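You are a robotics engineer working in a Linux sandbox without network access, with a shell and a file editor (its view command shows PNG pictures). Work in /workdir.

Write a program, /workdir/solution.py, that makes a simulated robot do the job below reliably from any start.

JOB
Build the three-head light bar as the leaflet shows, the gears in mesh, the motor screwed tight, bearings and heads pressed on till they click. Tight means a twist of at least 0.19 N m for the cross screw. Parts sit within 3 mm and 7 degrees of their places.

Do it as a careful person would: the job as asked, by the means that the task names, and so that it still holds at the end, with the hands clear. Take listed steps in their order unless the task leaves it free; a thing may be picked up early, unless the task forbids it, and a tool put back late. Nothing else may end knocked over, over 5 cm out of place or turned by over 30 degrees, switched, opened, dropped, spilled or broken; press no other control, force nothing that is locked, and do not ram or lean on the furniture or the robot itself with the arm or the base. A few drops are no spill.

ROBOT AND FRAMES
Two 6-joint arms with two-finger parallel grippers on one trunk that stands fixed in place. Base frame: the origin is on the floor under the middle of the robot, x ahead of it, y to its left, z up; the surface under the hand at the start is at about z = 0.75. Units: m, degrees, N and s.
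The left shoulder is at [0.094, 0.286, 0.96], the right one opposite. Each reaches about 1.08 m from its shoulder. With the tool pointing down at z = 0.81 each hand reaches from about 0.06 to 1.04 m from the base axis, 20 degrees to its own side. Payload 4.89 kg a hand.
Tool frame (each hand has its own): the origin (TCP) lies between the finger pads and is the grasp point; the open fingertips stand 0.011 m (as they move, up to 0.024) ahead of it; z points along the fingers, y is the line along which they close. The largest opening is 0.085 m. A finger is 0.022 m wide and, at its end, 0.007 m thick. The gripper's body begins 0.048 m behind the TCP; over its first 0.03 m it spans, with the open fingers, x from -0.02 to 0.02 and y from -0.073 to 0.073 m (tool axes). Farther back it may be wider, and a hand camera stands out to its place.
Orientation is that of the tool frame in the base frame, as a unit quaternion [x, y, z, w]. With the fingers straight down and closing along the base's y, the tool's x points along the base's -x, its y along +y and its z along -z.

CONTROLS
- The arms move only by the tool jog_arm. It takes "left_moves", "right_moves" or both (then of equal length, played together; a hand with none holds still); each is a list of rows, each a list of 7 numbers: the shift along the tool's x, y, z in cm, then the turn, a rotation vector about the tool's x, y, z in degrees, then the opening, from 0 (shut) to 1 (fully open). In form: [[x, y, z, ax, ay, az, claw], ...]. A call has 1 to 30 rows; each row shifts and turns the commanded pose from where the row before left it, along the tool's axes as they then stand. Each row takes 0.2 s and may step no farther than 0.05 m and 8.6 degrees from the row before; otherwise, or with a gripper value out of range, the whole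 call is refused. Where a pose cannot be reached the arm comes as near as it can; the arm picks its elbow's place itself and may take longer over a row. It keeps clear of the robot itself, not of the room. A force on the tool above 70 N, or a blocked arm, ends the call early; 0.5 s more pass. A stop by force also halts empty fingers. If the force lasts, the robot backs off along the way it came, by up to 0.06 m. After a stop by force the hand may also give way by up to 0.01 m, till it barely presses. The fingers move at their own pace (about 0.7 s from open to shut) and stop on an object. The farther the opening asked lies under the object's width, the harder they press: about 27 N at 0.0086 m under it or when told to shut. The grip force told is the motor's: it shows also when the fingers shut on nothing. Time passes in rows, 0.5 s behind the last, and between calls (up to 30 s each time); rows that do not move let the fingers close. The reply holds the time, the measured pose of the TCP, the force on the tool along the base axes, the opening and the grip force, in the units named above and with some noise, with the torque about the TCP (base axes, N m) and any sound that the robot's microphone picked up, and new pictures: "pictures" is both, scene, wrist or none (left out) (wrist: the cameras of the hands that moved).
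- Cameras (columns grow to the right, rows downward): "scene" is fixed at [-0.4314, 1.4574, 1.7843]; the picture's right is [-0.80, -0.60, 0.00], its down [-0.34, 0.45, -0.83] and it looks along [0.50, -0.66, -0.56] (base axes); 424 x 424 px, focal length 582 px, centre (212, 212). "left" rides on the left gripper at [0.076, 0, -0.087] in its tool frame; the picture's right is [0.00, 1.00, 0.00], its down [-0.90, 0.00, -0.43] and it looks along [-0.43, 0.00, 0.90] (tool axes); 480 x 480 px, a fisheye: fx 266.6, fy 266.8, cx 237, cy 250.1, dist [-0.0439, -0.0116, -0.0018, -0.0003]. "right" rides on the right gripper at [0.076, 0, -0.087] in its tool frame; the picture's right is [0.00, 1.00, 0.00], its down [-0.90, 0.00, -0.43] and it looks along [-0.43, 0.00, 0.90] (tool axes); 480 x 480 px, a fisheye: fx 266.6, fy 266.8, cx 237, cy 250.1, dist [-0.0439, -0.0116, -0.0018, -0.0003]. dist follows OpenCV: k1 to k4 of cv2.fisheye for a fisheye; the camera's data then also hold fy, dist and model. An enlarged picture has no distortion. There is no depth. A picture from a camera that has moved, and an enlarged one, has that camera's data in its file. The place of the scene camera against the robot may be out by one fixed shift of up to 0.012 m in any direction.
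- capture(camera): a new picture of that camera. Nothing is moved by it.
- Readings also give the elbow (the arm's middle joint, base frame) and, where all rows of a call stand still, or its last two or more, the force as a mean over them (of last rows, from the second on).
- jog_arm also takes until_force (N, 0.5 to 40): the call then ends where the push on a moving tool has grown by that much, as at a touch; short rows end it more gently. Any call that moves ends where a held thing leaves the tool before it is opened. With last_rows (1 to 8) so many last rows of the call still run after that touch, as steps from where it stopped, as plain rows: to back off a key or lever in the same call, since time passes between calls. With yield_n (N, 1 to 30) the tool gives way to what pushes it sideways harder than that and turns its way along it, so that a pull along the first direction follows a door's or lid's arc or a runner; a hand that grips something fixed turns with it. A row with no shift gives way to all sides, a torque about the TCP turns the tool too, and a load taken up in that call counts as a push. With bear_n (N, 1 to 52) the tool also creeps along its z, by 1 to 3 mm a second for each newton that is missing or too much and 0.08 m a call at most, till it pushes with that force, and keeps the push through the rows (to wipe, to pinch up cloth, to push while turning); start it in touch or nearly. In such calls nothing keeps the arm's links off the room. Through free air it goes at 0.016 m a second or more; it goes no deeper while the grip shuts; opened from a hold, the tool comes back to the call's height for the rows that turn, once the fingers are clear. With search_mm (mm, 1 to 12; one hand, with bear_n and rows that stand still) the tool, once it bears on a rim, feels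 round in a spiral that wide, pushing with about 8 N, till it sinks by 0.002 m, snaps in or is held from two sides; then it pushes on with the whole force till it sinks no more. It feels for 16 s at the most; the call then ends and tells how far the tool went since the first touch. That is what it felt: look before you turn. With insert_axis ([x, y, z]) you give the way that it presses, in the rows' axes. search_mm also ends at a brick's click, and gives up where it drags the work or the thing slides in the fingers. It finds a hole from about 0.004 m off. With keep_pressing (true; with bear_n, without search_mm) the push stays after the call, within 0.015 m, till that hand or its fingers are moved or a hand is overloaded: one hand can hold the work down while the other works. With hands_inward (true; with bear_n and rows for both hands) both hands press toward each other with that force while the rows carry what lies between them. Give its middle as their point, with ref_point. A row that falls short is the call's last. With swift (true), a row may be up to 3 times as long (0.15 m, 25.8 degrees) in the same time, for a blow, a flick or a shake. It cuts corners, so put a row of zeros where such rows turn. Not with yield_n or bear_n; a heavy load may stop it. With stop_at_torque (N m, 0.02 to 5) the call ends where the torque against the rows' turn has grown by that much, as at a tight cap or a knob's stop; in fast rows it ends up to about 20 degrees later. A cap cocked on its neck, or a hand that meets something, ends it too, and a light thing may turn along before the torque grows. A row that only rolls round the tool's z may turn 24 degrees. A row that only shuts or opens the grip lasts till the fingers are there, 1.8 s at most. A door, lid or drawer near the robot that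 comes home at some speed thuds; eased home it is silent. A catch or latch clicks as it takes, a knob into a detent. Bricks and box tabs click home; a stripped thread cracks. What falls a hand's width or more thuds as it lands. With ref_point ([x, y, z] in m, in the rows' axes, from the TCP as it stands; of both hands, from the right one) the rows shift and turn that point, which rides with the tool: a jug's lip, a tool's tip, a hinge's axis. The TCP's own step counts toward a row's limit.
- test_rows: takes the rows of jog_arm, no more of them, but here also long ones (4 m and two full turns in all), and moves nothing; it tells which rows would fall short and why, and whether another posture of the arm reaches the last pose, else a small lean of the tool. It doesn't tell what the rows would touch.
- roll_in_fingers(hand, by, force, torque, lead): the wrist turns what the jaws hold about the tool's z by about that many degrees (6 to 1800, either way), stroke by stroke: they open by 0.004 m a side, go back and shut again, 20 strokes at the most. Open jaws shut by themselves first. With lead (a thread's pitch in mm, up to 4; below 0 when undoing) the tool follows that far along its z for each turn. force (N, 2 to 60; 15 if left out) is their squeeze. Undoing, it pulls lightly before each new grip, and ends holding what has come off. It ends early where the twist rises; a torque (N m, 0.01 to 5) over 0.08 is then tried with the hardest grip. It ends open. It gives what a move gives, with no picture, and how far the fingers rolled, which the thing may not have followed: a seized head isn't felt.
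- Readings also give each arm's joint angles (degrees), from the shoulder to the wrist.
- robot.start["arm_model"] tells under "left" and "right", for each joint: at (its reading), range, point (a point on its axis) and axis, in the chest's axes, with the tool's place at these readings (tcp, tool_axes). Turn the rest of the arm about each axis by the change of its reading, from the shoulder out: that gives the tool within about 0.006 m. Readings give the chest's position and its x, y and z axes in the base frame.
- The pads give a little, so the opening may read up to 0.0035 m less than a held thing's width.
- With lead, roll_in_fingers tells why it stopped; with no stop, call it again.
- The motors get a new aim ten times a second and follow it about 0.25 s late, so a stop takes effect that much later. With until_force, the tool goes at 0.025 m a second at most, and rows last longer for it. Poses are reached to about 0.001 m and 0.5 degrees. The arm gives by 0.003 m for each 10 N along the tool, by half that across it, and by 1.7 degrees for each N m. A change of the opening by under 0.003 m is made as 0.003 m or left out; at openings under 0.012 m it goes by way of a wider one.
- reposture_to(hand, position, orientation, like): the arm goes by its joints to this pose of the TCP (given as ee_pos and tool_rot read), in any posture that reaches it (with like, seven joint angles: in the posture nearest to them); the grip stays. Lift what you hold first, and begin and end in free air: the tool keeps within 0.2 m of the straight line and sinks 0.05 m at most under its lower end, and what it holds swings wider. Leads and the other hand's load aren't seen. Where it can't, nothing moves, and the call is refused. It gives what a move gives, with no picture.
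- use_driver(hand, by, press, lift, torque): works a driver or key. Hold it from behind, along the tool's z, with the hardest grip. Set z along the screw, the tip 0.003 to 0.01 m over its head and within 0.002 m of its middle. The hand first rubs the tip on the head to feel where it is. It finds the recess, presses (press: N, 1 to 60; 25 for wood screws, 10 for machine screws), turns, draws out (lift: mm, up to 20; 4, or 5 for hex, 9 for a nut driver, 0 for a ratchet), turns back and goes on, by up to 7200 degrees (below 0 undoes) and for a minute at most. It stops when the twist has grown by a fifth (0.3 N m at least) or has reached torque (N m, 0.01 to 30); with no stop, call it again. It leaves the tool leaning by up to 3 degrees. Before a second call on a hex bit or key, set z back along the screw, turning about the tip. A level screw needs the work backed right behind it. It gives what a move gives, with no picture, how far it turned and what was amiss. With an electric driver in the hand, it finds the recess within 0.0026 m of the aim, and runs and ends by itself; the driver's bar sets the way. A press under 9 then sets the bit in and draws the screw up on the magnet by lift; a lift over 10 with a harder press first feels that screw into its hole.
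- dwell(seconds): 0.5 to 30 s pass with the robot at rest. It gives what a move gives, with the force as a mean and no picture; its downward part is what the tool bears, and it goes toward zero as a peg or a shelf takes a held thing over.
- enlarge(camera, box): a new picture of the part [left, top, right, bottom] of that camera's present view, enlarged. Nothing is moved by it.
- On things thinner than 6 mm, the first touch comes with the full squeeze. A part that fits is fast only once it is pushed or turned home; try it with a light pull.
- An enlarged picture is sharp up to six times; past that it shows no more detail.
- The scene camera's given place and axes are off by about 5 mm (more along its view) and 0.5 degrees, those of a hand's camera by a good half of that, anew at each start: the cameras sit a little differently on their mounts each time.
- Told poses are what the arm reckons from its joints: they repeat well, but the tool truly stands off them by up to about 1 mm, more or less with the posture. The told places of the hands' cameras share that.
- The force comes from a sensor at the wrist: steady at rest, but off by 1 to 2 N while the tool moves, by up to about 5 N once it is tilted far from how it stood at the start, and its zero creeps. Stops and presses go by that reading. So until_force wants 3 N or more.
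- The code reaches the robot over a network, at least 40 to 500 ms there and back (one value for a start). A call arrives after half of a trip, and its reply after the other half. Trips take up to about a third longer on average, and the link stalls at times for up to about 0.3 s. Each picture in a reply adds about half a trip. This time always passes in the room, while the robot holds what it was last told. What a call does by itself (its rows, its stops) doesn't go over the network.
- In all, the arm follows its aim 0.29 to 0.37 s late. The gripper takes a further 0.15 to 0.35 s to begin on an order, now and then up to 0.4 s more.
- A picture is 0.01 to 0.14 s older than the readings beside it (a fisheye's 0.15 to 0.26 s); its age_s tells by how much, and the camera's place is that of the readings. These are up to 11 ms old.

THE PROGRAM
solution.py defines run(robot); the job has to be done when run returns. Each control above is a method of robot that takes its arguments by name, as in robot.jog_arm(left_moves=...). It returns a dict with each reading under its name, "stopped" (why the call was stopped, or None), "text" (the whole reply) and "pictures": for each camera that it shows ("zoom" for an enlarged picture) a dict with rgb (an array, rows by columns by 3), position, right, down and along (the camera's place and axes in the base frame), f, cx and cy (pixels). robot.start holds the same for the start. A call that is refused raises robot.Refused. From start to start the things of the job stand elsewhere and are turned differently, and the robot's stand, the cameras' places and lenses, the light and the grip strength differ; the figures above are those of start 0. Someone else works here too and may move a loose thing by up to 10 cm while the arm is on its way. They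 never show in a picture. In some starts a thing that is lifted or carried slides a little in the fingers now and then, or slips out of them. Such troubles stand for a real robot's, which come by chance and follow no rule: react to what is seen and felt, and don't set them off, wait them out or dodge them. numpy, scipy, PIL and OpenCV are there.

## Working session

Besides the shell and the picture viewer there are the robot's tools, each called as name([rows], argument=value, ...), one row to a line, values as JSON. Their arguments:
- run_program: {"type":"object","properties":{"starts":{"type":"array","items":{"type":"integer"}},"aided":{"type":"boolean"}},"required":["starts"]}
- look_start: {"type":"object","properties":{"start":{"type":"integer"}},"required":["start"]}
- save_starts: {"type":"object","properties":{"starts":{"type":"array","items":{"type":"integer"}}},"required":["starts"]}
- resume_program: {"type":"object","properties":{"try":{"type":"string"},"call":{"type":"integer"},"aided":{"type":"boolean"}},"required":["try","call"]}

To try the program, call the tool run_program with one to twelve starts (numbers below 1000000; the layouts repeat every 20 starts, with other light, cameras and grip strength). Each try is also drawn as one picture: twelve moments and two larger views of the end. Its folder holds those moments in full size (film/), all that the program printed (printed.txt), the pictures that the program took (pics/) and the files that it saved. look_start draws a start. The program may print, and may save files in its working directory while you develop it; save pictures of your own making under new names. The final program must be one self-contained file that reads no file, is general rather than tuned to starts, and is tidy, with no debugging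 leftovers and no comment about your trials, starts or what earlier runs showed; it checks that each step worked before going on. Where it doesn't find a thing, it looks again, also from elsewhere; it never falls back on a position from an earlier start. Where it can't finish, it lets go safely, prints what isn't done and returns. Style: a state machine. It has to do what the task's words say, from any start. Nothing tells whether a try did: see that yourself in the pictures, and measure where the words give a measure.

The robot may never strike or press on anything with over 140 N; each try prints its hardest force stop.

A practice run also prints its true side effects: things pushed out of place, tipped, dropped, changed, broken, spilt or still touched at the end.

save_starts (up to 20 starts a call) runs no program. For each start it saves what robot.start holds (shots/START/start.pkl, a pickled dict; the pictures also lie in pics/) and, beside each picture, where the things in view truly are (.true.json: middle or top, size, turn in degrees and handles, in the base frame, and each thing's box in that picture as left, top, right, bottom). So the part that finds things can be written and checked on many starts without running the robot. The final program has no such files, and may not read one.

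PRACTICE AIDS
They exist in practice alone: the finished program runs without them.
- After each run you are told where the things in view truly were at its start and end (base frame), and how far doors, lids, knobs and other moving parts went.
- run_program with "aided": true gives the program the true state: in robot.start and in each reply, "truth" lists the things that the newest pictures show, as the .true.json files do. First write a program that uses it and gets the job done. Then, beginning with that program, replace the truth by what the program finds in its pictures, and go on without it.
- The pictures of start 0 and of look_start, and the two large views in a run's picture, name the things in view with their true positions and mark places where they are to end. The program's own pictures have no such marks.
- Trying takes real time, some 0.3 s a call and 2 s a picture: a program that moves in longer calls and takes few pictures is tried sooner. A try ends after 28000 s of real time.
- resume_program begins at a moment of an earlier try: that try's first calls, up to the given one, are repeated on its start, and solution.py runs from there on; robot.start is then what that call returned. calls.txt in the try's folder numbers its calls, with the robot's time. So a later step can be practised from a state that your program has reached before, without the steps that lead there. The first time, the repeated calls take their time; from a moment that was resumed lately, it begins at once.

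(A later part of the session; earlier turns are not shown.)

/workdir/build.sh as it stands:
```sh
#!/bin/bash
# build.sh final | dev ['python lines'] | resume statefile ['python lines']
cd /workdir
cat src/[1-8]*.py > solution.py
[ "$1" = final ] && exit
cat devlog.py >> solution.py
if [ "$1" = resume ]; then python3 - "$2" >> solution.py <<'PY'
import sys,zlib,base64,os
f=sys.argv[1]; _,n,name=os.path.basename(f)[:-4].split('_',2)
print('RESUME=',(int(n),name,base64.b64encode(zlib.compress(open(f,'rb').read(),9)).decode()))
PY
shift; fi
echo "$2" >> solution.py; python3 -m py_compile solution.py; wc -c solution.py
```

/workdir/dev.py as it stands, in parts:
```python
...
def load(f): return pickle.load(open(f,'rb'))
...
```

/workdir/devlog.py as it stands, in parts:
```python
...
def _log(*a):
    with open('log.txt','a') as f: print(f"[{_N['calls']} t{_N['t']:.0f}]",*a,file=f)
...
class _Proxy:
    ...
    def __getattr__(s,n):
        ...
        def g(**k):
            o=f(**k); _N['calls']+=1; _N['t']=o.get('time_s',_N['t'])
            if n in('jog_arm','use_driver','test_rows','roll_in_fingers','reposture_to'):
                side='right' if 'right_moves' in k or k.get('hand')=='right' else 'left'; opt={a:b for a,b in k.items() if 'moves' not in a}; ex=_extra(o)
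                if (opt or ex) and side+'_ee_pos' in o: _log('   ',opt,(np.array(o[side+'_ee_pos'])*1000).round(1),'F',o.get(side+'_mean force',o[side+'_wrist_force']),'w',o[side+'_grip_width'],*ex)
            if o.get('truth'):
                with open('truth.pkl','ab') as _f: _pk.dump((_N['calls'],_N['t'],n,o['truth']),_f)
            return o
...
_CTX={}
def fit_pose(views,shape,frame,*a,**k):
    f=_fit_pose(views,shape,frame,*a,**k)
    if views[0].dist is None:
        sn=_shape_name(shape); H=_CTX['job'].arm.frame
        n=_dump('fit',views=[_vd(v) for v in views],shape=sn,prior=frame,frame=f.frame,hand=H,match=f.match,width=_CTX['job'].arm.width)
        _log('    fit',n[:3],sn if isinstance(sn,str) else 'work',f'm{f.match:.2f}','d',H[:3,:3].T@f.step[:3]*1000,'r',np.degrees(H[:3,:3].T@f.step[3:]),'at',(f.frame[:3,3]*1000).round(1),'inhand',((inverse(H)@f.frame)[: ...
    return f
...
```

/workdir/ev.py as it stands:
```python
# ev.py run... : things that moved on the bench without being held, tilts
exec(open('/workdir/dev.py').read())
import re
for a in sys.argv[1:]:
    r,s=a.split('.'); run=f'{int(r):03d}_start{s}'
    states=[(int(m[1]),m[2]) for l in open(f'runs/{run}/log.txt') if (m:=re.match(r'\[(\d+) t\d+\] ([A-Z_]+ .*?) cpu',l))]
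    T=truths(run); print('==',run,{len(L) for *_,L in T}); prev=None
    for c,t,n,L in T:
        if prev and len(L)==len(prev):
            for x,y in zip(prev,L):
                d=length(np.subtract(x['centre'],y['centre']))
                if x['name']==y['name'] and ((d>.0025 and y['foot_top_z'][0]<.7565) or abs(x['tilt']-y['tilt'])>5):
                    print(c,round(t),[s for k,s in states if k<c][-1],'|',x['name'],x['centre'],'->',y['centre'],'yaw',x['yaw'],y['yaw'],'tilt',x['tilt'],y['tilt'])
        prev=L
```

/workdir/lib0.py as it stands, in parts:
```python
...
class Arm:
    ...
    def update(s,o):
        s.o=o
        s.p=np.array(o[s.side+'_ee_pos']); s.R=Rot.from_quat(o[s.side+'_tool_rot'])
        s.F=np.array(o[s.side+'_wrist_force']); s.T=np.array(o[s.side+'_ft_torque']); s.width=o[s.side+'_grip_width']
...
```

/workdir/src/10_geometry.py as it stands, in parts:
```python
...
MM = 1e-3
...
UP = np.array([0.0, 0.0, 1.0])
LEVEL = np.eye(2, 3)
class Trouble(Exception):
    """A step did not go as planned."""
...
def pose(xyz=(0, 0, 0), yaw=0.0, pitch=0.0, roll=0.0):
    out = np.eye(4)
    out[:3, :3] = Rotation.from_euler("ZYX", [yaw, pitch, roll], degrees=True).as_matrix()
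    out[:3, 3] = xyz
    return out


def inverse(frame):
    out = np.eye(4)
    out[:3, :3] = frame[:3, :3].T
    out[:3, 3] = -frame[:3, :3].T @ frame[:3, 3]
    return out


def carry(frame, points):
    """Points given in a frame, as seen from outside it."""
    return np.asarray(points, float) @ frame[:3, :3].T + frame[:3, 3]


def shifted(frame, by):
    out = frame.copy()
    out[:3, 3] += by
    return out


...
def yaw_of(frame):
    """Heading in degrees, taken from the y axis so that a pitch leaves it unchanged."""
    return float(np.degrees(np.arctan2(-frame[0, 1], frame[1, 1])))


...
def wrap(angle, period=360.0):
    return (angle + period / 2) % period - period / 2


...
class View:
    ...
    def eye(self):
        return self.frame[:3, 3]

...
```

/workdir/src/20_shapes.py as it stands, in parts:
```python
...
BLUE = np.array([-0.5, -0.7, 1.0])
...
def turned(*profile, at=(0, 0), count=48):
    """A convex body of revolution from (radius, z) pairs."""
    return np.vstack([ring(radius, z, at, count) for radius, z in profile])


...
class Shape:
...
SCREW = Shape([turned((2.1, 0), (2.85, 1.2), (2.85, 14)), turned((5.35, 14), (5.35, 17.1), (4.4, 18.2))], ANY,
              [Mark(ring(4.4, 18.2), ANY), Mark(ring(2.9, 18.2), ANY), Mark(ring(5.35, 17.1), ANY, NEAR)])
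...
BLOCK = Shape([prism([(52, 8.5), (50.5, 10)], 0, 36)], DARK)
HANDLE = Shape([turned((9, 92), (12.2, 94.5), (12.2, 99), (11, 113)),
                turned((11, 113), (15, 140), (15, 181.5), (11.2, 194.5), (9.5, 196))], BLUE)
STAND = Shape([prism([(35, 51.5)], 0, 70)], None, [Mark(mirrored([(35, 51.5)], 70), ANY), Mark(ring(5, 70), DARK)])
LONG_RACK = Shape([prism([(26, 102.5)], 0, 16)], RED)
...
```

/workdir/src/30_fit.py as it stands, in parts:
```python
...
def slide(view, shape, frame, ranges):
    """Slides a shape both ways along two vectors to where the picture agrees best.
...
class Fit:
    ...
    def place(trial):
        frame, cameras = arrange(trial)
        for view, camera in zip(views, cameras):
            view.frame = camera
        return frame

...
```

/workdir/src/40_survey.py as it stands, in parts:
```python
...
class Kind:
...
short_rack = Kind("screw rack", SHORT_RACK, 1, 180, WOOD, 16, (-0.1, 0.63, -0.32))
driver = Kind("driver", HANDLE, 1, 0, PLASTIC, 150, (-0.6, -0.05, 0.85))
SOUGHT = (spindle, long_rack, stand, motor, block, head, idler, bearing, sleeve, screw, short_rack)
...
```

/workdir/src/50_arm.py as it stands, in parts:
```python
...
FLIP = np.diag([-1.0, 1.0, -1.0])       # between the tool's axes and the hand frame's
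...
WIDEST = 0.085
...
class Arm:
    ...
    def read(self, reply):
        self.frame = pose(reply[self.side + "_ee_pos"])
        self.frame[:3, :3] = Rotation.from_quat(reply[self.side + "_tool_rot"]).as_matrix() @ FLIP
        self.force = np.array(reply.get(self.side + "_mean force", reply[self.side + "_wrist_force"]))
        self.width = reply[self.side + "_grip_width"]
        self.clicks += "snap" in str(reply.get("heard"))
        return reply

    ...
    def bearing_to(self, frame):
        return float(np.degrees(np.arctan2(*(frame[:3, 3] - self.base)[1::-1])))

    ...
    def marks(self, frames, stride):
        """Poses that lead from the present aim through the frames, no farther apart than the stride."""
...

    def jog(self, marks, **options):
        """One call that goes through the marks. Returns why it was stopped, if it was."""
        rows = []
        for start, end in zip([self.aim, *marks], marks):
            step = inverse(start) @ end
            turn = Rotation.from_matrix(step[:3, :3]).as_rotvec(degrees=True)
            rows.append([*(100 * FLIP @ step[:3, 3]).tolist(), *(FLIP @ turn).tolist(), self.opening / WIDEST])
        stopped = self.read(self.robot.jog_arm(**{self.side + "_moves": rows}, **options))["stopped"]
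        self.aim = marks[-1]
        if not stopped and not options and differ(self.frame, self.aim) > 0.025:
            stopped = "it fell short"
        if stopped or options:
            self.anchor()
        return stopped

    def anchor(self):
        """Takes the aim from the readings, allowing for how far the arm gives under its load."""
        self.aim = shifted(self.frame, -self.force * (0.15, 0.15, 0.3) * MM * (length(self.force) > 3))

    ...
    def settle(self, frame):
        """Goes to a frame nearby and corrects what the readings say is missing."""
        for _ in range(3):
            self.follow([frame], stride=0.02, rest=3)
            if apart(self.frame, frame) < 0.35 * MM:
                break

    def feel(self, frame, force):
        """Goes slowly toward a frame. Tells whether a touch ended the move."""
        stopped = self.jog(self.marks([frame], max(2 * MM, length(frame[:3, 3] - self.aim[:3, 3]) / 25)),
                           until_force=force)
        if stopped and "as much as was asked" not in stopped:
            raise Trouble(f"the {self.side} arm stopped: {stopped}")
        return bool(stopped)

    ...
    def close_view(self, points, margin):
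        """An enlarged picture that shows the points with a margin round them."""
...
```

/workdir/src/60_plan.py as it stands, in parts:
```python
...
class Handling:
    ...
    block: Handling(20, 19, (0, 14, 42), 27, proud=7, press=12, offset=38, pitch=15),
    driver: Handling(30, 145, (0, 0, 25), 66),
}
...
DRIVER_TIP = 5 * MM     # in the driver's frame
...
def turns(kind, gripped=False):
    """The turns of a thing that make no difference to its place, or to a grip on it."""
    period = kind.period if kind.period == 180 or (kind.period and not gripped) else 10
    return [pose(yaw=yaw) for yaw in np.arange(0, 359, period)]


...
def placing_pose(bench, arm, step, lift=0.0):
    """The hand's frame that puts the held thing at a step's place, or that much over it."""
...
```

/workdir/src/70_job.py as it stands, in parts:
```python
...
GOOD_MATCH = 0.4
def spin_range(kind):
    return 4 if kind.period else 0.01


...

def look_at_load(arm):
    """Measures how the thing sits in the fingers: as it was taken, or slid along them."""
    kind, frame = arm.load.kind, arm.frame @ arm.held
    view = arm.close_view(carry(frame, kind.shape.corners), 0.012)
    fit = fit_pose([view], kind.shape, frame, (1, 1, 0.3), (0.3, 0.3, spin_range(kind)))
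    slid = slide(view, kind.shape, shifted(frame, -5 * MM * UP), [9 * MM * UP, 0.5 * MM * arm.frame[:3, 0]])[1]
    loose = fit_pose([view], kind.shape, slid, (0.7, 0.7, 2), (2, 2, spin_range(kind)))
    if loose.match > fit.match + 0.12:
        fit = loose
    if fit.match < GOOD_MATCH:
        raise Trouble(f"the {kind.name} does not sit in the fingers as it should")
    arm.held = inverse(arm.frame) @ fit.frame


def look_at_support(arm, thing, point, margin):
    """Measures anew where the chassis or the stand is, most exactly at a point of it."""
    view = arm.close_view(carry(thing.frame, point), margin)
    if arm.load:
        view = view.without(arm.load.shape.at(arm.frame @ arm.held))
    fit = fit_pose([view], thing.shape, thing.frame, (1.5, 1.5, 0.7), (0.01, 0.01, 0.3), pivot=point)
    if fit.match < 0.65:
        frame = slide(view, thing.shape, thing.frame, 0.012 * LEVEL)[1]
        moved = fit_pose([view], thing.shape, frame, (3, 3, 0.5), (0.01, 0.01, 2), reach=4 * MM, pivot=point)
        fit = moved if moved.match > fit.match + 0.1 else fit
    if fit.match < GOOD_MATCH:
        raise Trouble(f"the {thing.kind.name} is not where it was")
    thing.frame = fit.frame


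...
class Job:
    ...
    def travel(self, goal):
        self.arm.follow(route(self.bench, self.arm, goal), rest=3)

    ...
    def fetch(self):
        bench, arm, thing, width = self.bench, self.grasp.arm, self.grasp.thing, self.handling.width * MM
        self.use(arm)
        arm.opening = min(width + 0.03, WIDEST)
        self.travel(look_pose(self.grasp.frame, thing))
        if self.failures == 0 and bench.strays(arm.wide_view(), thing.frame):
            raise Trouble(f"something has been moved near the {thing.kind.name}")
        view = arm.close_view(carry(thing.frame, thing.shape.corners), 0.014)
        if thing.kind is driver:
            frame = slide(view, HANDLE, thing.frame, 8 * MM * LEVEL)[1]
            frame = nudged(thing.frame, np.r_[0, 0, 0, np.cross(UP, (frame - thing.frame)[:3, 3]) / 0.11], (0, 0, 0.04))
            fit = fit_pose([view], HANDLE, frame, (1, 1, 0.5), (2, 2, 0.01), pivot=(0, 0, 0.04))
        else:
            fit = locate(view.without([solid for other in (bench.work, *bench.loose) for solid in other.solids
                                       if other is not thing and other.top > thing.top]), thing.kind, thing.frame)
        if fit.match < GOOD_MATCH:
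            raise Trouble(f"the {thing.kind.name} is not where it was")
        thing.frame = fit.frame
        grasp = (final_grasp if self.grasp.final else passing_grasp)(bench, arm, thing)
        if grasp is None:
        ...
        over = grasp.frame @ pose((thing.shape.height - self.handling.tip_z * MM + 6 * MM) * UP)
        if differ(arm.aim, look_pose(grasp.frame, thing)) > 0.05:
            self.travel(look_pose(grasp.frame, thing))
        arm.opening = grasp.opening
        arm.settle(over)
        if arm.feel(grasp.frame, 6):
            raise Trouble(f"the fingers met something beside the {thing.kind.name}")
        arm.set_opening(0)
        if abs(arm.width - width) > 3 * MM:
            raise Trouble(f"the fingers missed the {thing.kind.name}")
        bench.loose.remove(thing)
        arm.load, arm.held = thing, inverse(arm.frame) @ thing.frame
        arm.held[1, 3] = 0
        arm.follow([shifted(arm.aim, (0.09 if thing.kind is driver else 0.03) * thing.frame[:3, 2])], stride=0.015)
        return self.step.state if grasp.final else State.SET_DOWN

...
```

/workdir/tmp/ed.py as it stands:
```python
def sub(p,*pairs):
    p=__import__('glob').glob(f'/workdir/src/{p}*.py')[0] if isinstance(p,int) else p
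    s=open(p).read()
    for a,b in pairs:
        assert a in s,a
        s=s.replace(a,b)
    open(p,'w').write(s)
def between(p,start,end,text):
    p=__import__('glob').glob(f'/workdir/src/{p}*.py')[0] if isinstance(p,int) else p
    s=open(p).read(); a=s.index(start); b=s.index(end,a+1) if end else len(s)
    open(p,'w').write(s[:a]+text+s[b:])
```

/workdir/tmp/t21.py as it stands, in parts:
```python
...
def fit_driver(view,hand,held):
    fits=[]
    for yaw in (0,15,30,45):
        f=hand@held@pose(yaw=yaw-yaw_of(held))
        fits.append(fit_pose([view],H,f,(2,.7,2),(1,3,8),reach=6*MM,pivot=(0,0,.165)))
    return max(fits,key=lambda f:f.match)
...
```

View /workdir/tmp/a.png

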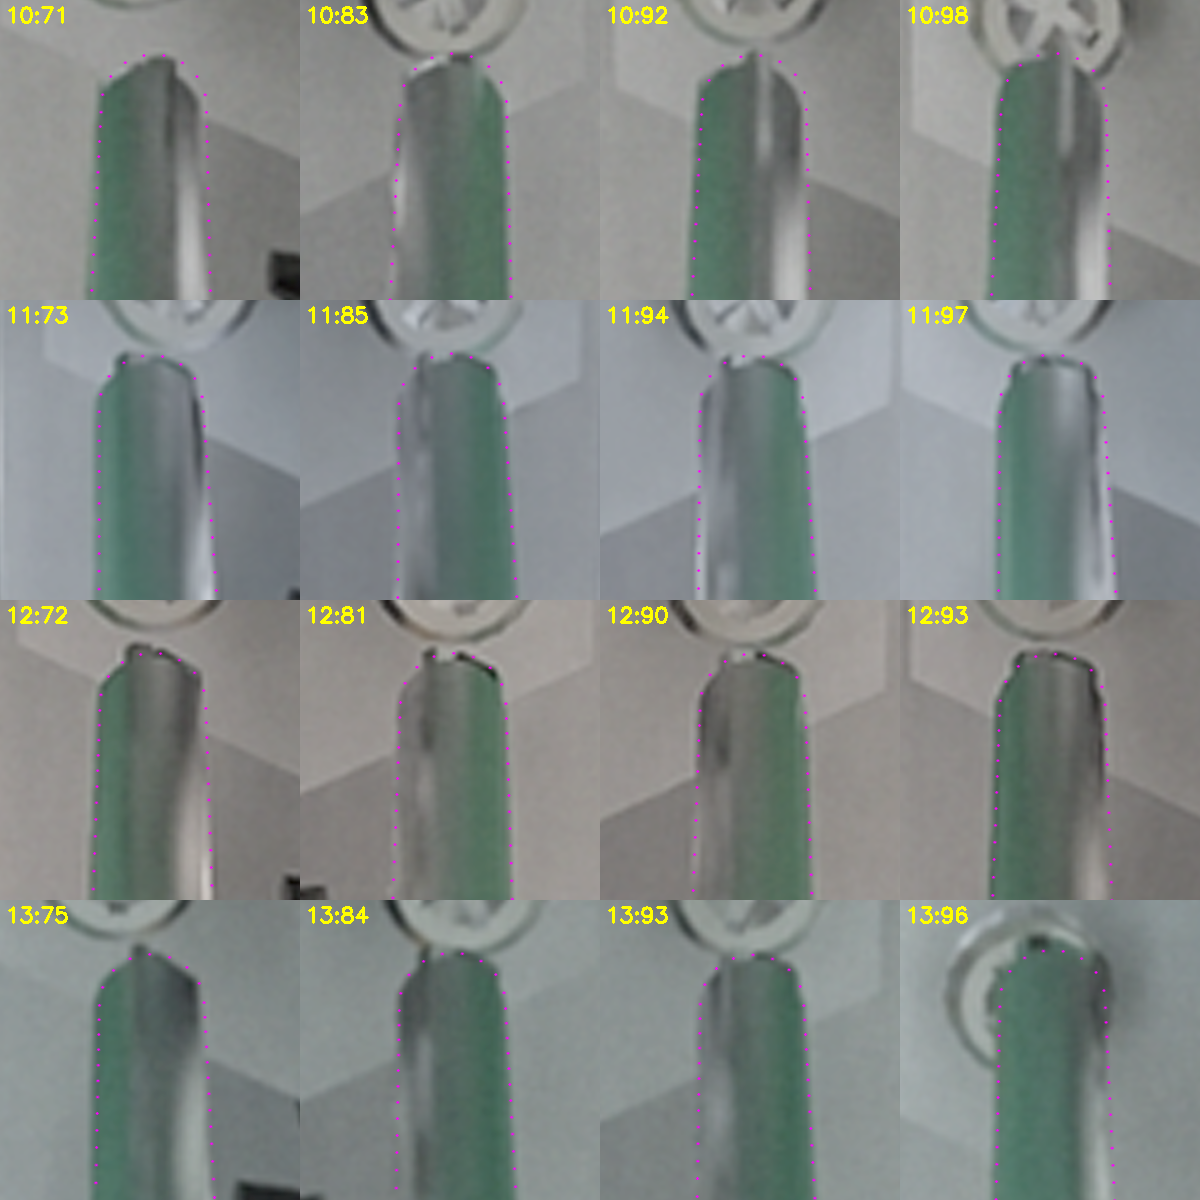

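```bash
cd /workdir && python3 - <<'E'
exec(open('/workdir/tmp/ed.py').read())
between(20,"HANDLE = Shape(","STAND = Shape(",'''DRIVER = Shape(
    [turned((8, 91.8), (12.3, 95.8), (12.3, 99), (11, 113.4)),
     np.vstack([turned((11, 113.4), (11.7, 194), (10.5, 195.5)), turned((15.7, 142.5), (15.7, 182), count=6)])], BLUE)
HANDLE = DRIVER
''')
sub(40,('driver = Kind("driver", HANDLE, 1, 0,','driver = Kind("driver", DRIVER, 1, 60,'))
sub(60,("driver: Handling(30, 145,","driver: Handling(27, 145,"),
("""    period = kind.period if kind.period == 180 or (kind.period and not gripped) else 10""",
"""    period = kind.period if kind.period >= 60 or (kind.period and not gripped) else 10"""))
sub(50,("""    def jog(self, marks, **options):
        \"\"\"One call that goes through the marks. Returns why it was stopped, if it was.\"\"\"
        rows = []
        for start, end in zip([self.aim, *marks], marks):
            step = inverse(start) @ end
            turn = Rotation.from_matrix(step[:3, :3]).as_rotvec(degrees=True)
            rows.append([*(100 * FLIP @ step[:3, 3]).tolist(), *(FLIP @ turn).tolist(), self.opening / WIDEST])
        stopped = self.read(self.robot.jog_arm(**{self.side + "_moves": rows}, **options))["stopped"]
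""","""    def jog(self, marks, pivot=(0, 0, 0), **options):
        \"\"\"One call that goes through the marks. Returns why it was stopped, if it was.\"\"\"
        rows = []
        for start, end in zip([self.aim, *marks], marks):
            step = inverse(start @ pose(pivot)) @ end @ pose(pivot)
            turn = Rotation.from_matrix(step[:3, :3]).as_rotvec(degrees=True)
            rows.append(np.r_[100 * FLIP @ step[:3, 3], FLIP @ turn, self.opening / WIDEST].round(6).tolist())
        call = {self.side + "_moves": rows, **({"ref_point": (FLIP @ pivot).tolist()} if any(pivot) else {})}
        stopped = self.read(self.robot.jog_arm(**call, **options))["stopped"]
"""),
("""        self.width = reply[self.side + "_grip_width"]
""","""        self.torque = np.array(reply[self.side + "_ft_torque"])
        self.width = reply[self.side + "_grip_width"]
"""))
between(70,"def look_at_load","def look_at_support",'''def fit_driver(view, frame, shift_mm, turn_deg, pivot):
    """Fits the driver's handle, whose flats may face any way."""
    fits = [fit_pose([view], DRIVER, frame @ pose(yaw=spin), shift_mm, (*turn_deg, 8), reach=6 * MM, pivot=pivot)
            for spin in (0, -20, 20)]
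    return max(fits, key=lambda fit: fit.match)


def look_at_load(arm):
    """Measures how the thing sits in the fingers: as it was taken, or slid and swung between them."""
    kind, held = arm.load.kind, arm.held
    view = arm.close_view(carry(arm.frame @ held, kind.shape.corners), 0.012)
    view.frame = inverse(arm.frame) @ view.frame
    up = arm.frame[2, :3]
    slid = slide(view, kind.shape, shifted(held, -5 * MM * up), [9 * MM * up, (0.5 * MM, 0, 0)])[1]
    if kind is driver:
        fit, loose = (fit_driver(view, frame, (1, 0.7, 2), (1, 3), inverse(held)[:3, 3]) for frame in (held, slid))
    else:
        fit = fit_pose([view], kind.shape, held, (1, 1, 0.3), (0.3, 0.3, spin_range(kind)))
        loose = fit_pose([view], kind.shape, slid, (0.7, 0.7, 2), (1, 2, spin_range(kind)))
    if loose.match > fit.match + 0.12:
        fit = loose
    if fit.match < GOOD_MATCH:
        raise Trouble(f"the {kind.name} does not sit in the fingers as it should")
    arm.held = fit.frame


''')
sub(70,("""            frame = slide(view, HANDLE, thing.frame, 8 * MM * LEVEL)[1]
""","""            frame = slide(view, DRIVER, thing.frame, 8 * MM * LEVEL)[1]
"""),("fit = fit_pose([view], HANDLE, frame, (1, 1, 0.5), (2, 2, 0.01), pivot=(0, 0, 0.04))","fit = fit_driver(view, frame, (1, 1, 0.5), (2, 2), (0, 0, 0.04))"),
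("if abs(arm.width - width) > 3 * MM:","if abs(arm.width - width) > 4 * MM:"))
sub('/workdir/devlog.py',("""'w',o[side+'_grip_width'],*ex)""","""'w',o[side+'_grip_width'],*(('T',o[side+'_ft_torque'],'ypr',Rotation.from_matrix(Rotation.from_quat(o[side+'_tool_rot']).as_matrix()@FLIP).as_euler('ZYX',degrees=True).round(1)) if n=='use_driver' or 'ref_point' in k else ()),*ex)"""),
("if 'moves' not in a}","if 'moves' not in a and a not in('hand','press','lift')}; opt.update({'ref_point':1} if 'ref_point' in k else {})"),
("""H=_CTX['job'].arm.frame
""","""H=_CTX['job'].arm.frame if frame[2,3]>.5 else np.eye(4)
"""),("hand=H,match","hand=_CTX['job'].arm.frame,match"))
E
cat > tmp/x1.py <<'E'
def _exp(self):
    arm, step = self.arm, self.step
    _CTX['job']=self
    def over_head(gap): return placing_pose(self.bench, arm, step, SCREW.height + 6.3*MM + gap - DRIVER_TIP)
    def tipz(): return (carry(arm.frame@arm.held,DRIVER_TIP*UP)-carry(self.site,SCREW.height*UP))*1000
    self.travel(over_head(0.025)); look_at_load(arm); look_at_support(arm, self.bench.work, step.place[:3, 3], 0.075)
    tip=carry(arm.held,DRIVER_TIP*UP); y0=arm.bearing_to(self.site)
    def at(yaw,h): return pose(carry(self.site,(SCREW.height+h)*UP),y0+yaw)@pose(-tip)
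    self.travel(at(135,.02)); arm.settle(at(135,9*MM))
    arm.feel(at(135,0),4); _log('tip',tipz())
    def spin(by,rate,pre=0,post=0,**o):
        n=int(np.ceil(abs(by)/rate)); a=arm.aim
        s=arm.jog([a@pose(tip,by*k/n)@pose(-tip) for k in [0]*pre+list(range(1,n+1))+[n]*post],tip,**o); _log('tip',tipz()); return s
    for k in range(6): spin(-15,5,bear_n=8)
    spin(-180,15,bear_n=10)
    for k in range(12):
        h=tipz()[2]*MM; y=wrap(yaw_of(arm.frame)-y0)
        arm.jog([at(y,h+6*MM)]*3+[at(y+273*j/12,h+6*MM) for j in range(1,13)]+[at(y+273,h+6*MM)]*2+[at(y+273,h+3*MM),at(y+273,h+0*MM)],tip); _log('back',tipz())
        if spin(-273,23 if k<5 else 5,pre=2,bear_n=10,stop_at_torque=0.08): break
    for k in range(12):
        spin(-2,1,post=2,bear_n=10)
        if abs(arm.torque[2])>0.3: break
    spin(0.01,1,post=4,bear_n=10)
    for k in range(8):
        spin(1.5,1,post=2,bear_n=5)
        if abs(arm.torque[2])<0.02: break
    arm.feel(shifted(arm.frame,0.02*UP),4); look_at_load(arm)
    self.steps.pop(0); step=self.step
    self.travel(over_head(0.025)); look_at_load(arm); look_at_support(arm, self.bench.work, step.place[:3, 3], 0.075)
    arm.settle(over_head(5*MM))
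    for k in range(4):
        r=arm.read(self.robot.use_driver(hand=arm.side,by=3600,press=10,lift=4,torque=0.24)); _log('tip',tipz())
        if r['stopped']: break
    arm.anchor(); arm.feel(shifted(arm.frame,0.02*UP),4); look_at_load(arm)
    return None
Job.drive=_exp
E
./build.sh resume runs/016_start12/state_0327_choose.pkl "$(cat tmp/x1.py)"
```

```text
231803 solution.py
```

resume_program(try="016_start12", call=327, aided=true)

```text
start 12: the program ran to its end; ended at 967 s after 82 calls; force stops 0; side effects: lb tools pz is still touched; picture: runs/017_start12/film.png
truly, at the start (base frame, m): short bar chassis middle [0.592, 0.19, 0.783], turned -94.0 degrees; geared spindle middle [0.884, 0.461, 0.785], turned -27.0 degrees; geared spindle middle [0.687, 0.539, 0.791], turned -67.0 degrees; geared spindle middle [0.773, 0.44, 0.785], turned -69.0 degrees; idler gear middle [0.589, 0.446, 0.76], turned -92.0 degrees; motor sleeve middle [0.43, 0.4, 0.763], turned -86.0 degrees; end block middle [0.777, 0.305, 0.768], turned -58.0 degrees; idler gear middle [0.451, 0.3, 0.76], turned 131.0 degrees; motor sleeve middle [0.684, -0.032, 0.763], turned -83.0 degrees; end block middle [0.754, 0.14, 0.768], turned -2.0 degrees; drive motor middle [0.502, 0.473, 0.772], turned 166.0 degrees; ball bearing middle [0.493, 0.135, 0.756], turned -173.0 degrees; beam head middle [0.81, 0.181, 0.77], turned -85.0 degrees; ball bearing middle [0.526, 0.585, 0.756], turned -100.0 degrees; beam head middle [0.626, -0.184, 0.77], turned 112.0 degrees; ball bearing middle [0.579, 0.666, 0.756], turned -12.0 degrees
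truly, at the end (base frame, m): short bar chassis middle [0.592, 0.19, 0.783], turned -94.0 degrees; geared spindle middle [0.583, 0.069, 0.82], turned -12.0 degrees; geared spindle middle [0.591, 0.172, 0.82], turned -77.0 degrees; geared spindle middle [0.598, 0.275, 0.82], turned -61.0 degrees; idler gear middle [0.587, 0.121, 0.805], turned -74.0 degrees; motor sleeve middle [0.564, 0.322, 0.796], turned -179.0 degrees; end block middle [0.777, 0.305, 0.768], turned -58.0 degrees; idler gear middle [0.595, 0.224, 0.805], turned -154.0 degrees; motor sleeve middle [0.639, 0.316, 0.796], turned -87.0 degrees; end block middle [0.754, 0.14, 0.768], turned -2.0 degrees; drive motor middle [0.602, 0.319, 0.817], turned 86.0 degrees; beam head middle [0.81, 0.181, 0.77], turned -85.0 degrees; beam head middle [0.626, -0.184, 0.77], turned 112.0 degrees; beam head middle [0.454, -0.09, 0.77], turned 143.0 degrees; cross screw middle [0.565, 0.322, 0.809], turned 27.0 degrees; cross screw middle [0.638, 0.317, 0.809], turned 102.0 degrees
[361 t724 screw1rundown_fetch] drive: the rows must be a list of 1 to 30 entries
[408 t966 screw1rundown_recover] Not done: screw 2 tight, screw 1 tight, driver back in its stand, head 1, head 2, head 3, end block 1, end block 2
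```

```bash
cd /workdir; cut -c1-220 runs/017_start12/log.txt | sed "s/, 'ref_point': 1//; s/'ref_point': 1, //"; python3 ev.py 17.12
```

```text
[327 t0] CHOOSE screw 1 run down cpu1
[327 t0] FETCH screw 1 run down cpu1 left final room6.0 yaw19 tilt0
[330 t631]     fit 001 DRIVER m0.48 d [-0.29  0.64  0.04] r [ 0.41  0.44 -4.33] at [763.5  -7.2 750. ] inhand [   1.4    1.  -250.7]
[330 t631]     fit 002 DRIVER m0.70 d [-0.3   0.62  0.08] r [ 0.49  0.44 -8.45] at [763.5  -7.2 750.1] inhand [   1.4    1.  -250.6]
[330 t631]     fit 003 DRIVER m0.69 d [-0.29  0.67  0.06] r [0.19 0.44 8.09] at [763.4  -7.2 750.1] inhand [   1.4    1.1 -250.6]
[333 t642]     {'until_force': 6} [760.4  -8.4 917.2] F [0.2, -0.6, 0.7] w 0.0393
[337 t651]     fit 004 DRIVER m0.85 d [0.07 0.3  0.05] r [-0.07 -0.19  0.08] at [   1.5    0.1 -167.2] inhand [   1.5    0.1 -167.2]
[337 t651]     fit 005 DRIVER m0.67 d [-0.    0.3   0.02] r [-0.07 -0.24  0.92] at [   1.6    0.1 -167.2] inhand [   1.6    0.1 -167.2]
[337 t651]     fit 006 DRIVER m0.76 d [ 0.04  0.29 -0.  ] r [-0.08 -0.22 -0.46] at [   1.6    0.  -167.2] inhand [   1.6    0.  -167.2]
[337 t651]     fit 007 DRIVER m0.87 d [0.   0.3  0.01] r [-0.07 -0.08 -0.17] at [   1.4    0.1 -167.3] inhand [   1.4    0.1 -167.3]
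[337 t651]     fit 008 DRIVER m0.69 d [-0.02  0.31 -0.02] r [-0.08 -0.09  1.06] at [   1.4    0.1 -167.3] inhand [   1.4    0.1 -167.3]
[337 t651]     fit 009 DRIVER m0.76 d [ 0.    0.29 -0.05] r [-0.08 -0.08 -0.49] at [   1.4    0.  -167.4] inhand [   1.4    0.  -167.4]
[338 t651]     fit 010 work m0.99 d [-0.21 -0.57 -0.01] r [-0.   -0.    0.02] at [591.3 190.9 749.6] inhand [ 130.2   35.6 -260.5]
[343 t665]     {'until_force': 4} [564.5 320.8 983.6] F [-0.1, -0.9, 1.2] w 0.0273 stopped in row 5 (left hand): TOUCH
[343 t665] tip [ 0.05 -0.02  3.7 ]
[344 t666]     {'bear_n': 8} [564.5 321.  983.7] F [-0.5, -1.3, 7.6] w 0.0273 T [-0.09, 0.04, 0.02] ypr [109.   0.   0.]
[344 t666] tip [0.24 0.09 3.8 ]
[345 t668]     {'bear_n': 8} [564.5 321.2 983.2] F [-0.1, -1.6, 6.5] w 0.0273 T [-0.04, 0.08, 0.0] ypr [93.9  0.2  0.1]
[345 t668] tip [ 0.41 -0.3   3.29]
[346 t669]     {'bear_n': 8} [564.7 321.3 982.5] F [-0.5, -1.6, 7.3] w 0.0273 T [-0.02, 0.01, 0.01] ypr [79.1  0.2  0.1]
[346 t669] tip [0.7  0.08 2.59]
[347 t670]     {'bear_n': 8} [562.7 321.3 982.6] F [1.0, -1.0, 5.0] w 0.0273 T [0.02, -0.07, 0.02] ypr [64.1 -0.  -0.4]
[347 t670] tip [ 0.64 -0.09  2.7 ]
[348 t672]     {'bear_n': 8} [562.9 321.3 982.6] F [1.1, -1.0, 6.8] w 0.0273 T [0.03, -0.1, 0.02] ypr [49.1 -0.1 -0.3]
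[348 t672] tip [ 0.97 -0.12  2.7 ]
[349 t673]     {'bear_n': 8} [563.  321.3 982.5] F [0.8, -1.3, 6.6] w 0.0273 T [-0.01, -0.05, 0.02] ypr [33.9 -0.1 -0.1]
[349 t673] tip [ 0.89 -0.3   2.6 ]
[350 t676]     {'bear_n': 10} [565.8 323.  981.7] F [-0.9, -2.2, 7.9] w 0.0273 T [-0.12, 0.12, 0.03] ypr [-145.9   -0.4    0. ]
[350 t676] tip [ 0.09 -0.78  1.81]
[351 t681]     {'ref_point': 1} [564.5 321.  981.9] F [0.3, -1.8, 2.7] w 0.0273 T [-0.08, -0.05, 0.01] ypr [126.8  -0.1  -0.1]
[351 t681] back [-0.01  0.14  2.  ]
[352 t685]     {'bear_n': 10, 'stop_at_torque': 0.08} [563.7 322.7 981.3] F [-0.4, -1.5, 9.6] w 0.0273 T [-0.26, -0.04, 0.01] ypr [-146.     0.3    0.5]
[352 t685] tip [ 0.35 -1.03  1.4 ]
[353 t690]     {'ref_point': 1} [564.9 321.7 984. ] F [-1.1, -0.9, 8.4] w 0.0273 T [0.11, 0.08, 0.01] ypr [126.8  -0.6  -0.2]
[353 t690] back [-0.33  2.3   4.12]
[354 t694]     {'bear_n': 10, 'stop_at_torque': 0.08} [565.2 322.8 980.3] F [-0.1, -2.2, 8.7] w 0.0273 T [-0.23, -0.07, 0.03] ypr [-146.3   -0.     0.1]
[354 t694] tip [ 0.41 -0.69  0.4 ]
[355 t698]     {'ref_point': 1} [565.2 321.4 983.3] F [-1.1, -0.4, 9.2] w 0.0273 T [-0.01, 0.11, 0.03] ypr [126.7  -0.9   0.1]
[355 t698] back [-1.04  2.14  3.44]
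[356 t702]     {'bear_n': 10, 'stop_at_torque': 0.08} [565.4 323.4 979.9] F [0.6, -2.5, 6.8] w 0.0273 T [-0.2, -0.13, 0.03] ypr [-145.8   -0.1    0.2]
[356 t702] tip [ 0.72 -0.41  0.  ]
[357 t707]     {'ref_point': 1} [563.8 320.9 982.7] F [-1.1, -0.7, 9.6] w 0.0273 T [0.08, 0.14, 0.01] ypr [127.   -0.9  -0.2]
[357 t707] back [-1.88  2.07  2.84]
[358 t710]     {'bear_n': 10, 'stop_at_torque': 0.08} [565.3 323.3 979.3] F [1.3, -2.3, 7.0] w 0.0268 T [-0.3, -0.28, 0.03] ypr [-145.9    0.2    0.2]
[358 t710] tip [ 1.14 -0.   -0.61]
[359 t715]     {'ref_point': 1} [564.6 320.1 982.4] F [-0.7, -1.4, 8.6] w 0.0268 T [0.14, 0.16, 0.01] ypr [126.8  -1.2   0.2]
[359 t715] back [-2.52  1.28  2.56]
[360 t719]     {'bear_n': 10, 'stop_at_torque': 0.08} [565.  322.5 978.7] F [2.6, -1.5, 8.6] w 0.0268 T [-0.14, -0.48, 0.02] ypr [-146.1    0.5   -0.1]
[360 t719] tip [ 1.18  0.32 -1.21]
[361 t724]     {'ref_point': 1} [564.7 320.7 981.3] F [-0.8, -1.2, 7.9] w 0.0268 T [0.03, 0.14, 0.02] ypr [126.9  -1.    0.6]
[361 t724] back [-3.    0.71  1.46]
[361 t724] >> drive: the rows must be a list of 1 to 30 entries
[361 t724] RECOVER screw 1 run down cpu2
[365 t734]     fit 011 DRIVER m0.89 d [ 0.09 -0.06  0.16] r [-0.04 -0.6  -0.16] at [   3.4   -0.1 -167. ] inhand [   3.4   -0.1 -167. ]
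[365 t734]     fit 012 DRIVER m0.69 d [ 0.05 -0.06  0.13] r [-0.03 -0.63  0.61] at [   3.4   -0.  -167. ] inhand [   3.4   -0.  -167. ]
[365 t734]     fit 013 DRIVER m0.77 d [ 0.06 -0.06  0.11] r [-0.04 -0.62 -1.02] at [   3.4   -0.1 -167. ] inhand [   3.4   -0.1 -167. ]
[365 t734]     fit 014 DRIVER m0.88 d [ 0.01 -0.05  0.13] r [-0.04 -0.49 -0.17] at [   3.2   -0.1 -167.1] inhand [   3.2   -0.1 -167.1]
[365 t734]     fit 015 DRIVER m0.69 d [ 0.03 -0.06  0.09] r [-0.04 -0.48  0.86] at [   3.2   -0.  -167.2] inhand [   3.2   -0.  -167.2]
[365 t734]     fit 016 DRIVER m0.77 d [ 0.02 -0.06  0.08] r [-0.03 -0.49 -1.01] at [   3.2   -0.1 -167.2] inhand [   3.2   -0.1 -167.2]
[366 t734]     fit 017 work m0.99 d [-0.03  0.3  -0.03] r [-0.  0.  0.] at [591.6 191.  749.6] inhand [ 130.2   34.8 -260.4]
[372 t750]     {'until_force': 4} [564.7 319.3 979.4] F [-0.5, -0.7, 0.3] w 0.0268
[372 t750] tip [-0.16  0.05 -0.28]
[373 t751]     {'bear_n': 8} [565.1 319.1 978.7] F [-1.4, -0.8, 9.7] w 0.0268 T [0.1, 0.22, 0.05] ypr [109.1  -0.1  -0.1]
[373 t751] tip [ 0.31  0.2  -0.98]
[374 t753]     {'bear_n': 8} [564.6 318.6 978.7] F [-0.9, -0.3, 6.4] w 0.0268 T [0.1, 0.08, 0.02] ypr [93.7 -0.2  0.1]
[374 t753] tip [ 0.23  0.26 -0.97]
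[375 t754]     {'bear_n': 8} [562.1 319.2 978.6] F [0.1, -1.2, 6.0] w 0.0268 T [0.14, 0.05, 0.01] ypr [79.1 -0.1 -0.6]
[375 t754] tip [ 0.64 -0.07 -1.07]
[376 t755]     {'bear_n': 8} [561.8 319.5 978.5] F [-0.2, -1.0, 6.2] w 0.0268 T [0.05, -0.09, 0.03] ypr [63.8 -0.2 -0.4]
[376 t755] tip [ 0.5   0.07 -1.17]
[377 t757]     {'bear_n': 8} [561.9 319.7 978.5] F [-0.9, -1.0, 8.0] w 0.0268 T [0.01, 0.06, 0.03] ypr [48.7 -0.2 -0.1]
[377 t757] tip [ 0.73  0.07 -1.17]
[378 t758]     {'bear_n': 8} [561.7 320.7 978.6] F [-0.7, -1.2, 6.9] w 0.0268 T [-0.01, 0.0, 0.04] ypr [33.8 -0.2 -0.2]
[378 t758] tip [ 1.19  0.03 -1.07]
[379 t761]     {'bear_n': 10} [566.5 322.7 978. ] F [-1.3, -1.2, 8.8] w 0.0268 T [0.0, 0.19, 0.03] ypr [-146.1    0.1   -0.1]
[379 t761] tip [-0.05 -0.93 -1.69]
[380 t766]     {'ref_point': 1} [565.7 320.3 978. ] F [-1.0, -1.8, 3.4] w 0.0268 T [0.09, -0.04, 0.05] ypr [126.8   0.    0. ]
[380 t766] back [-0.18  0.69 -1.68]
[381 t770]     {'bear_n': 10, 'stop_at_torque': 0.08} [566.5 324.4 977.1] F [-1.8, -1.7, 9.8] w 0.0268 T [-0.16, 0.17, 0.03] ypr [-145.9   -0.4    0.2]
[381 t770] tip [-0.9  -0.86 -2.55]
[382 t774]     {'ref_point': 1} [565.2 319.6 977.2] F [-0.8, -1.5, 3.0] w 0.0268 T [-0.08, 0.04, 0.03] ypr [126.8  -0.   -0.3]
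[382 t774] back [-0.1   0.42 -2.48]
[383 t778]     {'bear_n': 10, 'stop_at_torque': 0.08} [566.2 324.3 976.2] F [-2.3, -2.4, 10.0] w 0.0268 T [-0.26, 0.29, 0.02] ypr [-146.3   -0.2    0.2]
[383 t778] tip [-0.69 -0.44 -3.47]
[384 t783]     {'ref_point': 1} [565.8 319.2 977.5] F [-1.5, -1.3, 4.3] w 0.0268 T [-0.02, 0.15, 0.02] ypr [126.6  -0.4  -0.2]
[384 t783] back [-0.21  0.75 -2.16]
[385 t785]     {'bear_n': 10, 'stop_at_torque': 0.08} [563.7 318.6 976.1] F [-0.3, -0.1, 2.8] w 0.0273 T [0.16, 0.02, -0.29] ypr [90.8 -0.6 -0.1] stopped in row 5 (left hand): the torque grew by the amoun
[385 t785] tip [-0.03  1.19 -3.54]
[386 t786]     {'bear_n': 10} [563.9 317.8 976.1] F [-1.21, -0.11, 8.98] w 0.0268 T [0.15, 0.2, 0.03] ypr [92.1 -0.8 -0.2]
[386 t786] tip [ 0.29  1.08 -3.52]
[387 t788]     {'bear_n': 10} [564.1 317.9 976.1] F [-1.85, -0.25, 9.84] w 0.0268 T [0.2, 0.09, 0.04] ypr [90.4 -0.7 -0.1]
[387 t788] tip [ 0.4   0.94 -3.53]
[388 t789]     {'bear_n': 10} [564.6 317.9 975.8] F [-1.83, -0.22, 9.59] w 0.0268 T [0.21, 0.17, 0.05] ypr [88.1 -0.9  0.1]
[388 t789] tip [ 0.62  1.4  -3.81]
[389 t791]     {'bear_n': 10} [564.5 318.5 976. ] F [-1.84, -0.94, 9.42] w 0.0268 T [0.14, 0.07, 0.04] ypr [86.1 -0.6  0.1]
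[389 t791] tip [ 0.65  1.08 -3.64]
[390 t793]     {'bear_n': 10} [564.  319.1 976.2] F [-1.05, -0.45, 9.17] w 0.0268 T [0.12, 0.15, 0.06] ypr [84.1 -0.4 -0.1]
[390 t793] tip [ 0.72  1.19 -3.45]
[391 t794]     {'bear_n': 10} [562.5 318.2 976. ] F [-0.48, -0.48, 8.84] w 0.0268 T [0.19, 0.15, 0.08] ypr [82.3 -0.8 -0.5]
[391 t794] tip [ 0.77  1.09 -3.62]
[392 t796]     {'bear_n': 10} [563.9 318.7 976.1] F [-1.24, -0.84, 9.73] w 0.0268 T [0.11, 0.12, 0.36] ypr [80.6 -0.6  0.1]
[392 t796] tip [ 0.44  1.24 -3.54]
[393 t798]     {'bear_n': 10} [563.9 318.7 976. ] F [-1.25, -0.91, 9.78] w 0.0268 T [0.12, 0.15, 0.3] ypr [80.6 -0.6  0.1]
[393 t798] tip [ 0.44  1.24 -3.64]
[394 t799]     {'bear_n': 5} [564.3 317.9 976.1] F [-0.92, -0.03, 5.44] w 0.0268 T [0.21, 0.15, 0.04] ypr [81.4 -0.8  0.2]
[394 t799] tip [ 0.6   1.15 -3.52]
[395 t801]     {'bear_n': 5} [564.4 318.3 976.1] F [-1.42, -0.31, 4.69] w 0.0268 T [0.22, 0.06, 0.0] ypr [83.1 -0.6  0.2]
[395 t801] tip [ 0.54  1.1  -3.53]
[396 t804]     {'until_force': 4} [564.  317.4 995.3] F [-0.5, -0.6, -1.2] w 0.0268
[397 t804]     fit 018 DRIVER m0.90 d [-0.07 -0.02  0.36] r [ 0.02 -0.01  0.3 ] at [   3.3   -0.  -166.6] inhand [   3.3   -0.  -166.6]
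[397 t804]     fit 019 DRIVER m0.77 d [ 0.04 -0.02  0.26] r [0.02 0.04 1.13] at [   3.3    0.  -166.7] inhand [   3.3    0.  -166.7]
[397 t804]     fit 020 DRIVER m0.80 d [ 0.01 -0.03  0.31] r [ 0.05  0.04 -0.55] at [   3.3   -0.  -166.7] inhand [   3.3   -0.  -166.7]
[397 t804]     fit 021 DRIVER m0.92 d [-0.12 -0.02  0.08] r [ 0.03 -0.04  0.16] at [   3.4   -0.  -166.6] inhand [   3.4   -0.  -166.6]
[397 t804]     fit 022 DRIVER m0.75 d [-0.   -0.01 -0.02] r [0.02 0.02 0.73] at [   3.3    0.  -166.7] inhand [   3.3    0.  -166.7]
[397 t804]     fit 023 DRIVER m0.78 d [-0.03 -0.04  0.02] r [ 0.05  0.02 -0.63] at [   3.3   -0.  -166.7] inhand [   3.3   -0.  -166.7]
[399 t811]     fit 024 DRIVER m0.87 d [-0.25  0.01 -0.29] r [-0.05  0.2  -0.02] at [   2.5   -0.2 -166.9] inhand [   2.5   -0.2 -166.9]
[399 t811]     fit 025 DRIVER m0.76 d [-0.13  0.02 -0.38] r [-0.05  0.27  0.68] at [   2.4   -0.1 -167. ] inhand [   2.4   -0.1 -167. ]
[399 t811]     fit 026 DRIVER m0.74 d [-0.1  -0.01 -0.37] r [-0.03  0.29 -0.39] at [   2.4   -0.2 -167. ] inhand [   2.4   -0.2 -167. ]
[399 t811]     fit 027 DRIVER m0.90 d [-0.01  0.01 -0.02] r [-0.06  0.04  0.18] at [   2.7   -0.2 -166.8] inhand [   2.7   -0.2 -166.8]
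[399 t811]     fit 028 DRIVER m0.78 d [-0.03  0.01 -0.04] r [-0.06  0.02  1.07] at [   2.7   -0.1 -166.8] inhand [   2.7   -0.1 -166.8]
[399 t811]     fit 029 DRIVER m0.75 d [-0.03 -0.   -0.03] r [-0.03  0.02 -0.68] at [   2.7   -0.2 -166.8] inhand [   2.7   -0.2 -166.8]
[400 t811]     fit 030 work m0.99 d [-0.15  0.12  0.09] r [-0.    0.    0.02] at [591.8 191.1 749.7] inhand [ 133.8  -39.2 -258.9]
[404 t879]     {'by': 3600, 'torque': 0.24} [636.7 313.4 984.9] F [-0.1, -0.6, -1.2] w 0.0268 T [0.08, -0.03, 0.0] ypr [-127.8    1.6   -0.6] turned: 935.0
[404 t879] tip [-1.52 -0.87  5.19]
[405 t934]     {'by': 3600, 'torque': 0.24} [637.  313.2 982.1] F [0.2, -0.5, -0.7] w 0.0268 T [0.05, 0.01, 0.01] ypr [-107.9    1.8   -0.3] turned: 908.0
[405 t934] tip [-1.06 -1.16  2.39]
[406 t963]     {'by': 3600, 'torque': 0.24} [637.5 314.1 975.7] F [0.2, -0.6, -0.2] w 0.0276 T [0.11, 0.01, 0.03] ypr [69.1 -0.3  0.2] turned: 367.0 stopped: the twist has grown
[406 t963] tip [ 0.32  0.2  -4.  ]
[407 t966]     {'until_force': 4} [638.2 314.3 995.7] F [0.0, -0.9, -1.1] w 0.0276
[408 t966]     fit 031 DRIVER m0.93 d [0.15 0.24 0.62] r [ 0.16 -0.02  0.47] at [   2.7    0.6 -166.3] inhand [   2.7    0.6 -166.3]
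[408 t966]     fit 032 DRIVER m0.73 d [0.07 0.28 0.62] r [ 0.15 -0.08  0.89] at [   2.8    0.6 -166.3] inhand [   2.8    0.6 -166.3]
[408 t966]     fit 033 DRIVER m0.80 d [0.11 0.25 0.58] r [ 0.17 -0.07 -0.7 ] at [   2.8    0.5 -166.4] inhand [   2.8    0.5 -166.4]
[408 t966]     fit 034 DRIVER m0.93 d [ 0.08  0.24 -0.02] r [ 0.17 -0.06  0.3 ] at [   2.8    0.6 -166.2] inhand [   2.8    0.6 -166.2]
[408 t966]     fit 035 DRIVER m0.73 d [-0.02  0.27 -0.04] r [ 0.15 -0.13  0.88] at [   2.9    0.6 -166.2] inhand [   2.9    0.6 -166.2]
[408 t966]     fit 036 DRIVER m0.80 d [ 0.02  0.24 -0.06] r [ 0.17 -0.11 -0.69] at [   2.8    0.5 -166.3] inhand [   2.8    0.5 -166.3]
[408 t966] >> Not done: screw 2 tight, screw 1 tight, driver back in its stand, head 1, head 2, head 3, end block 1, end block 2
== 017_start12 {16}
```

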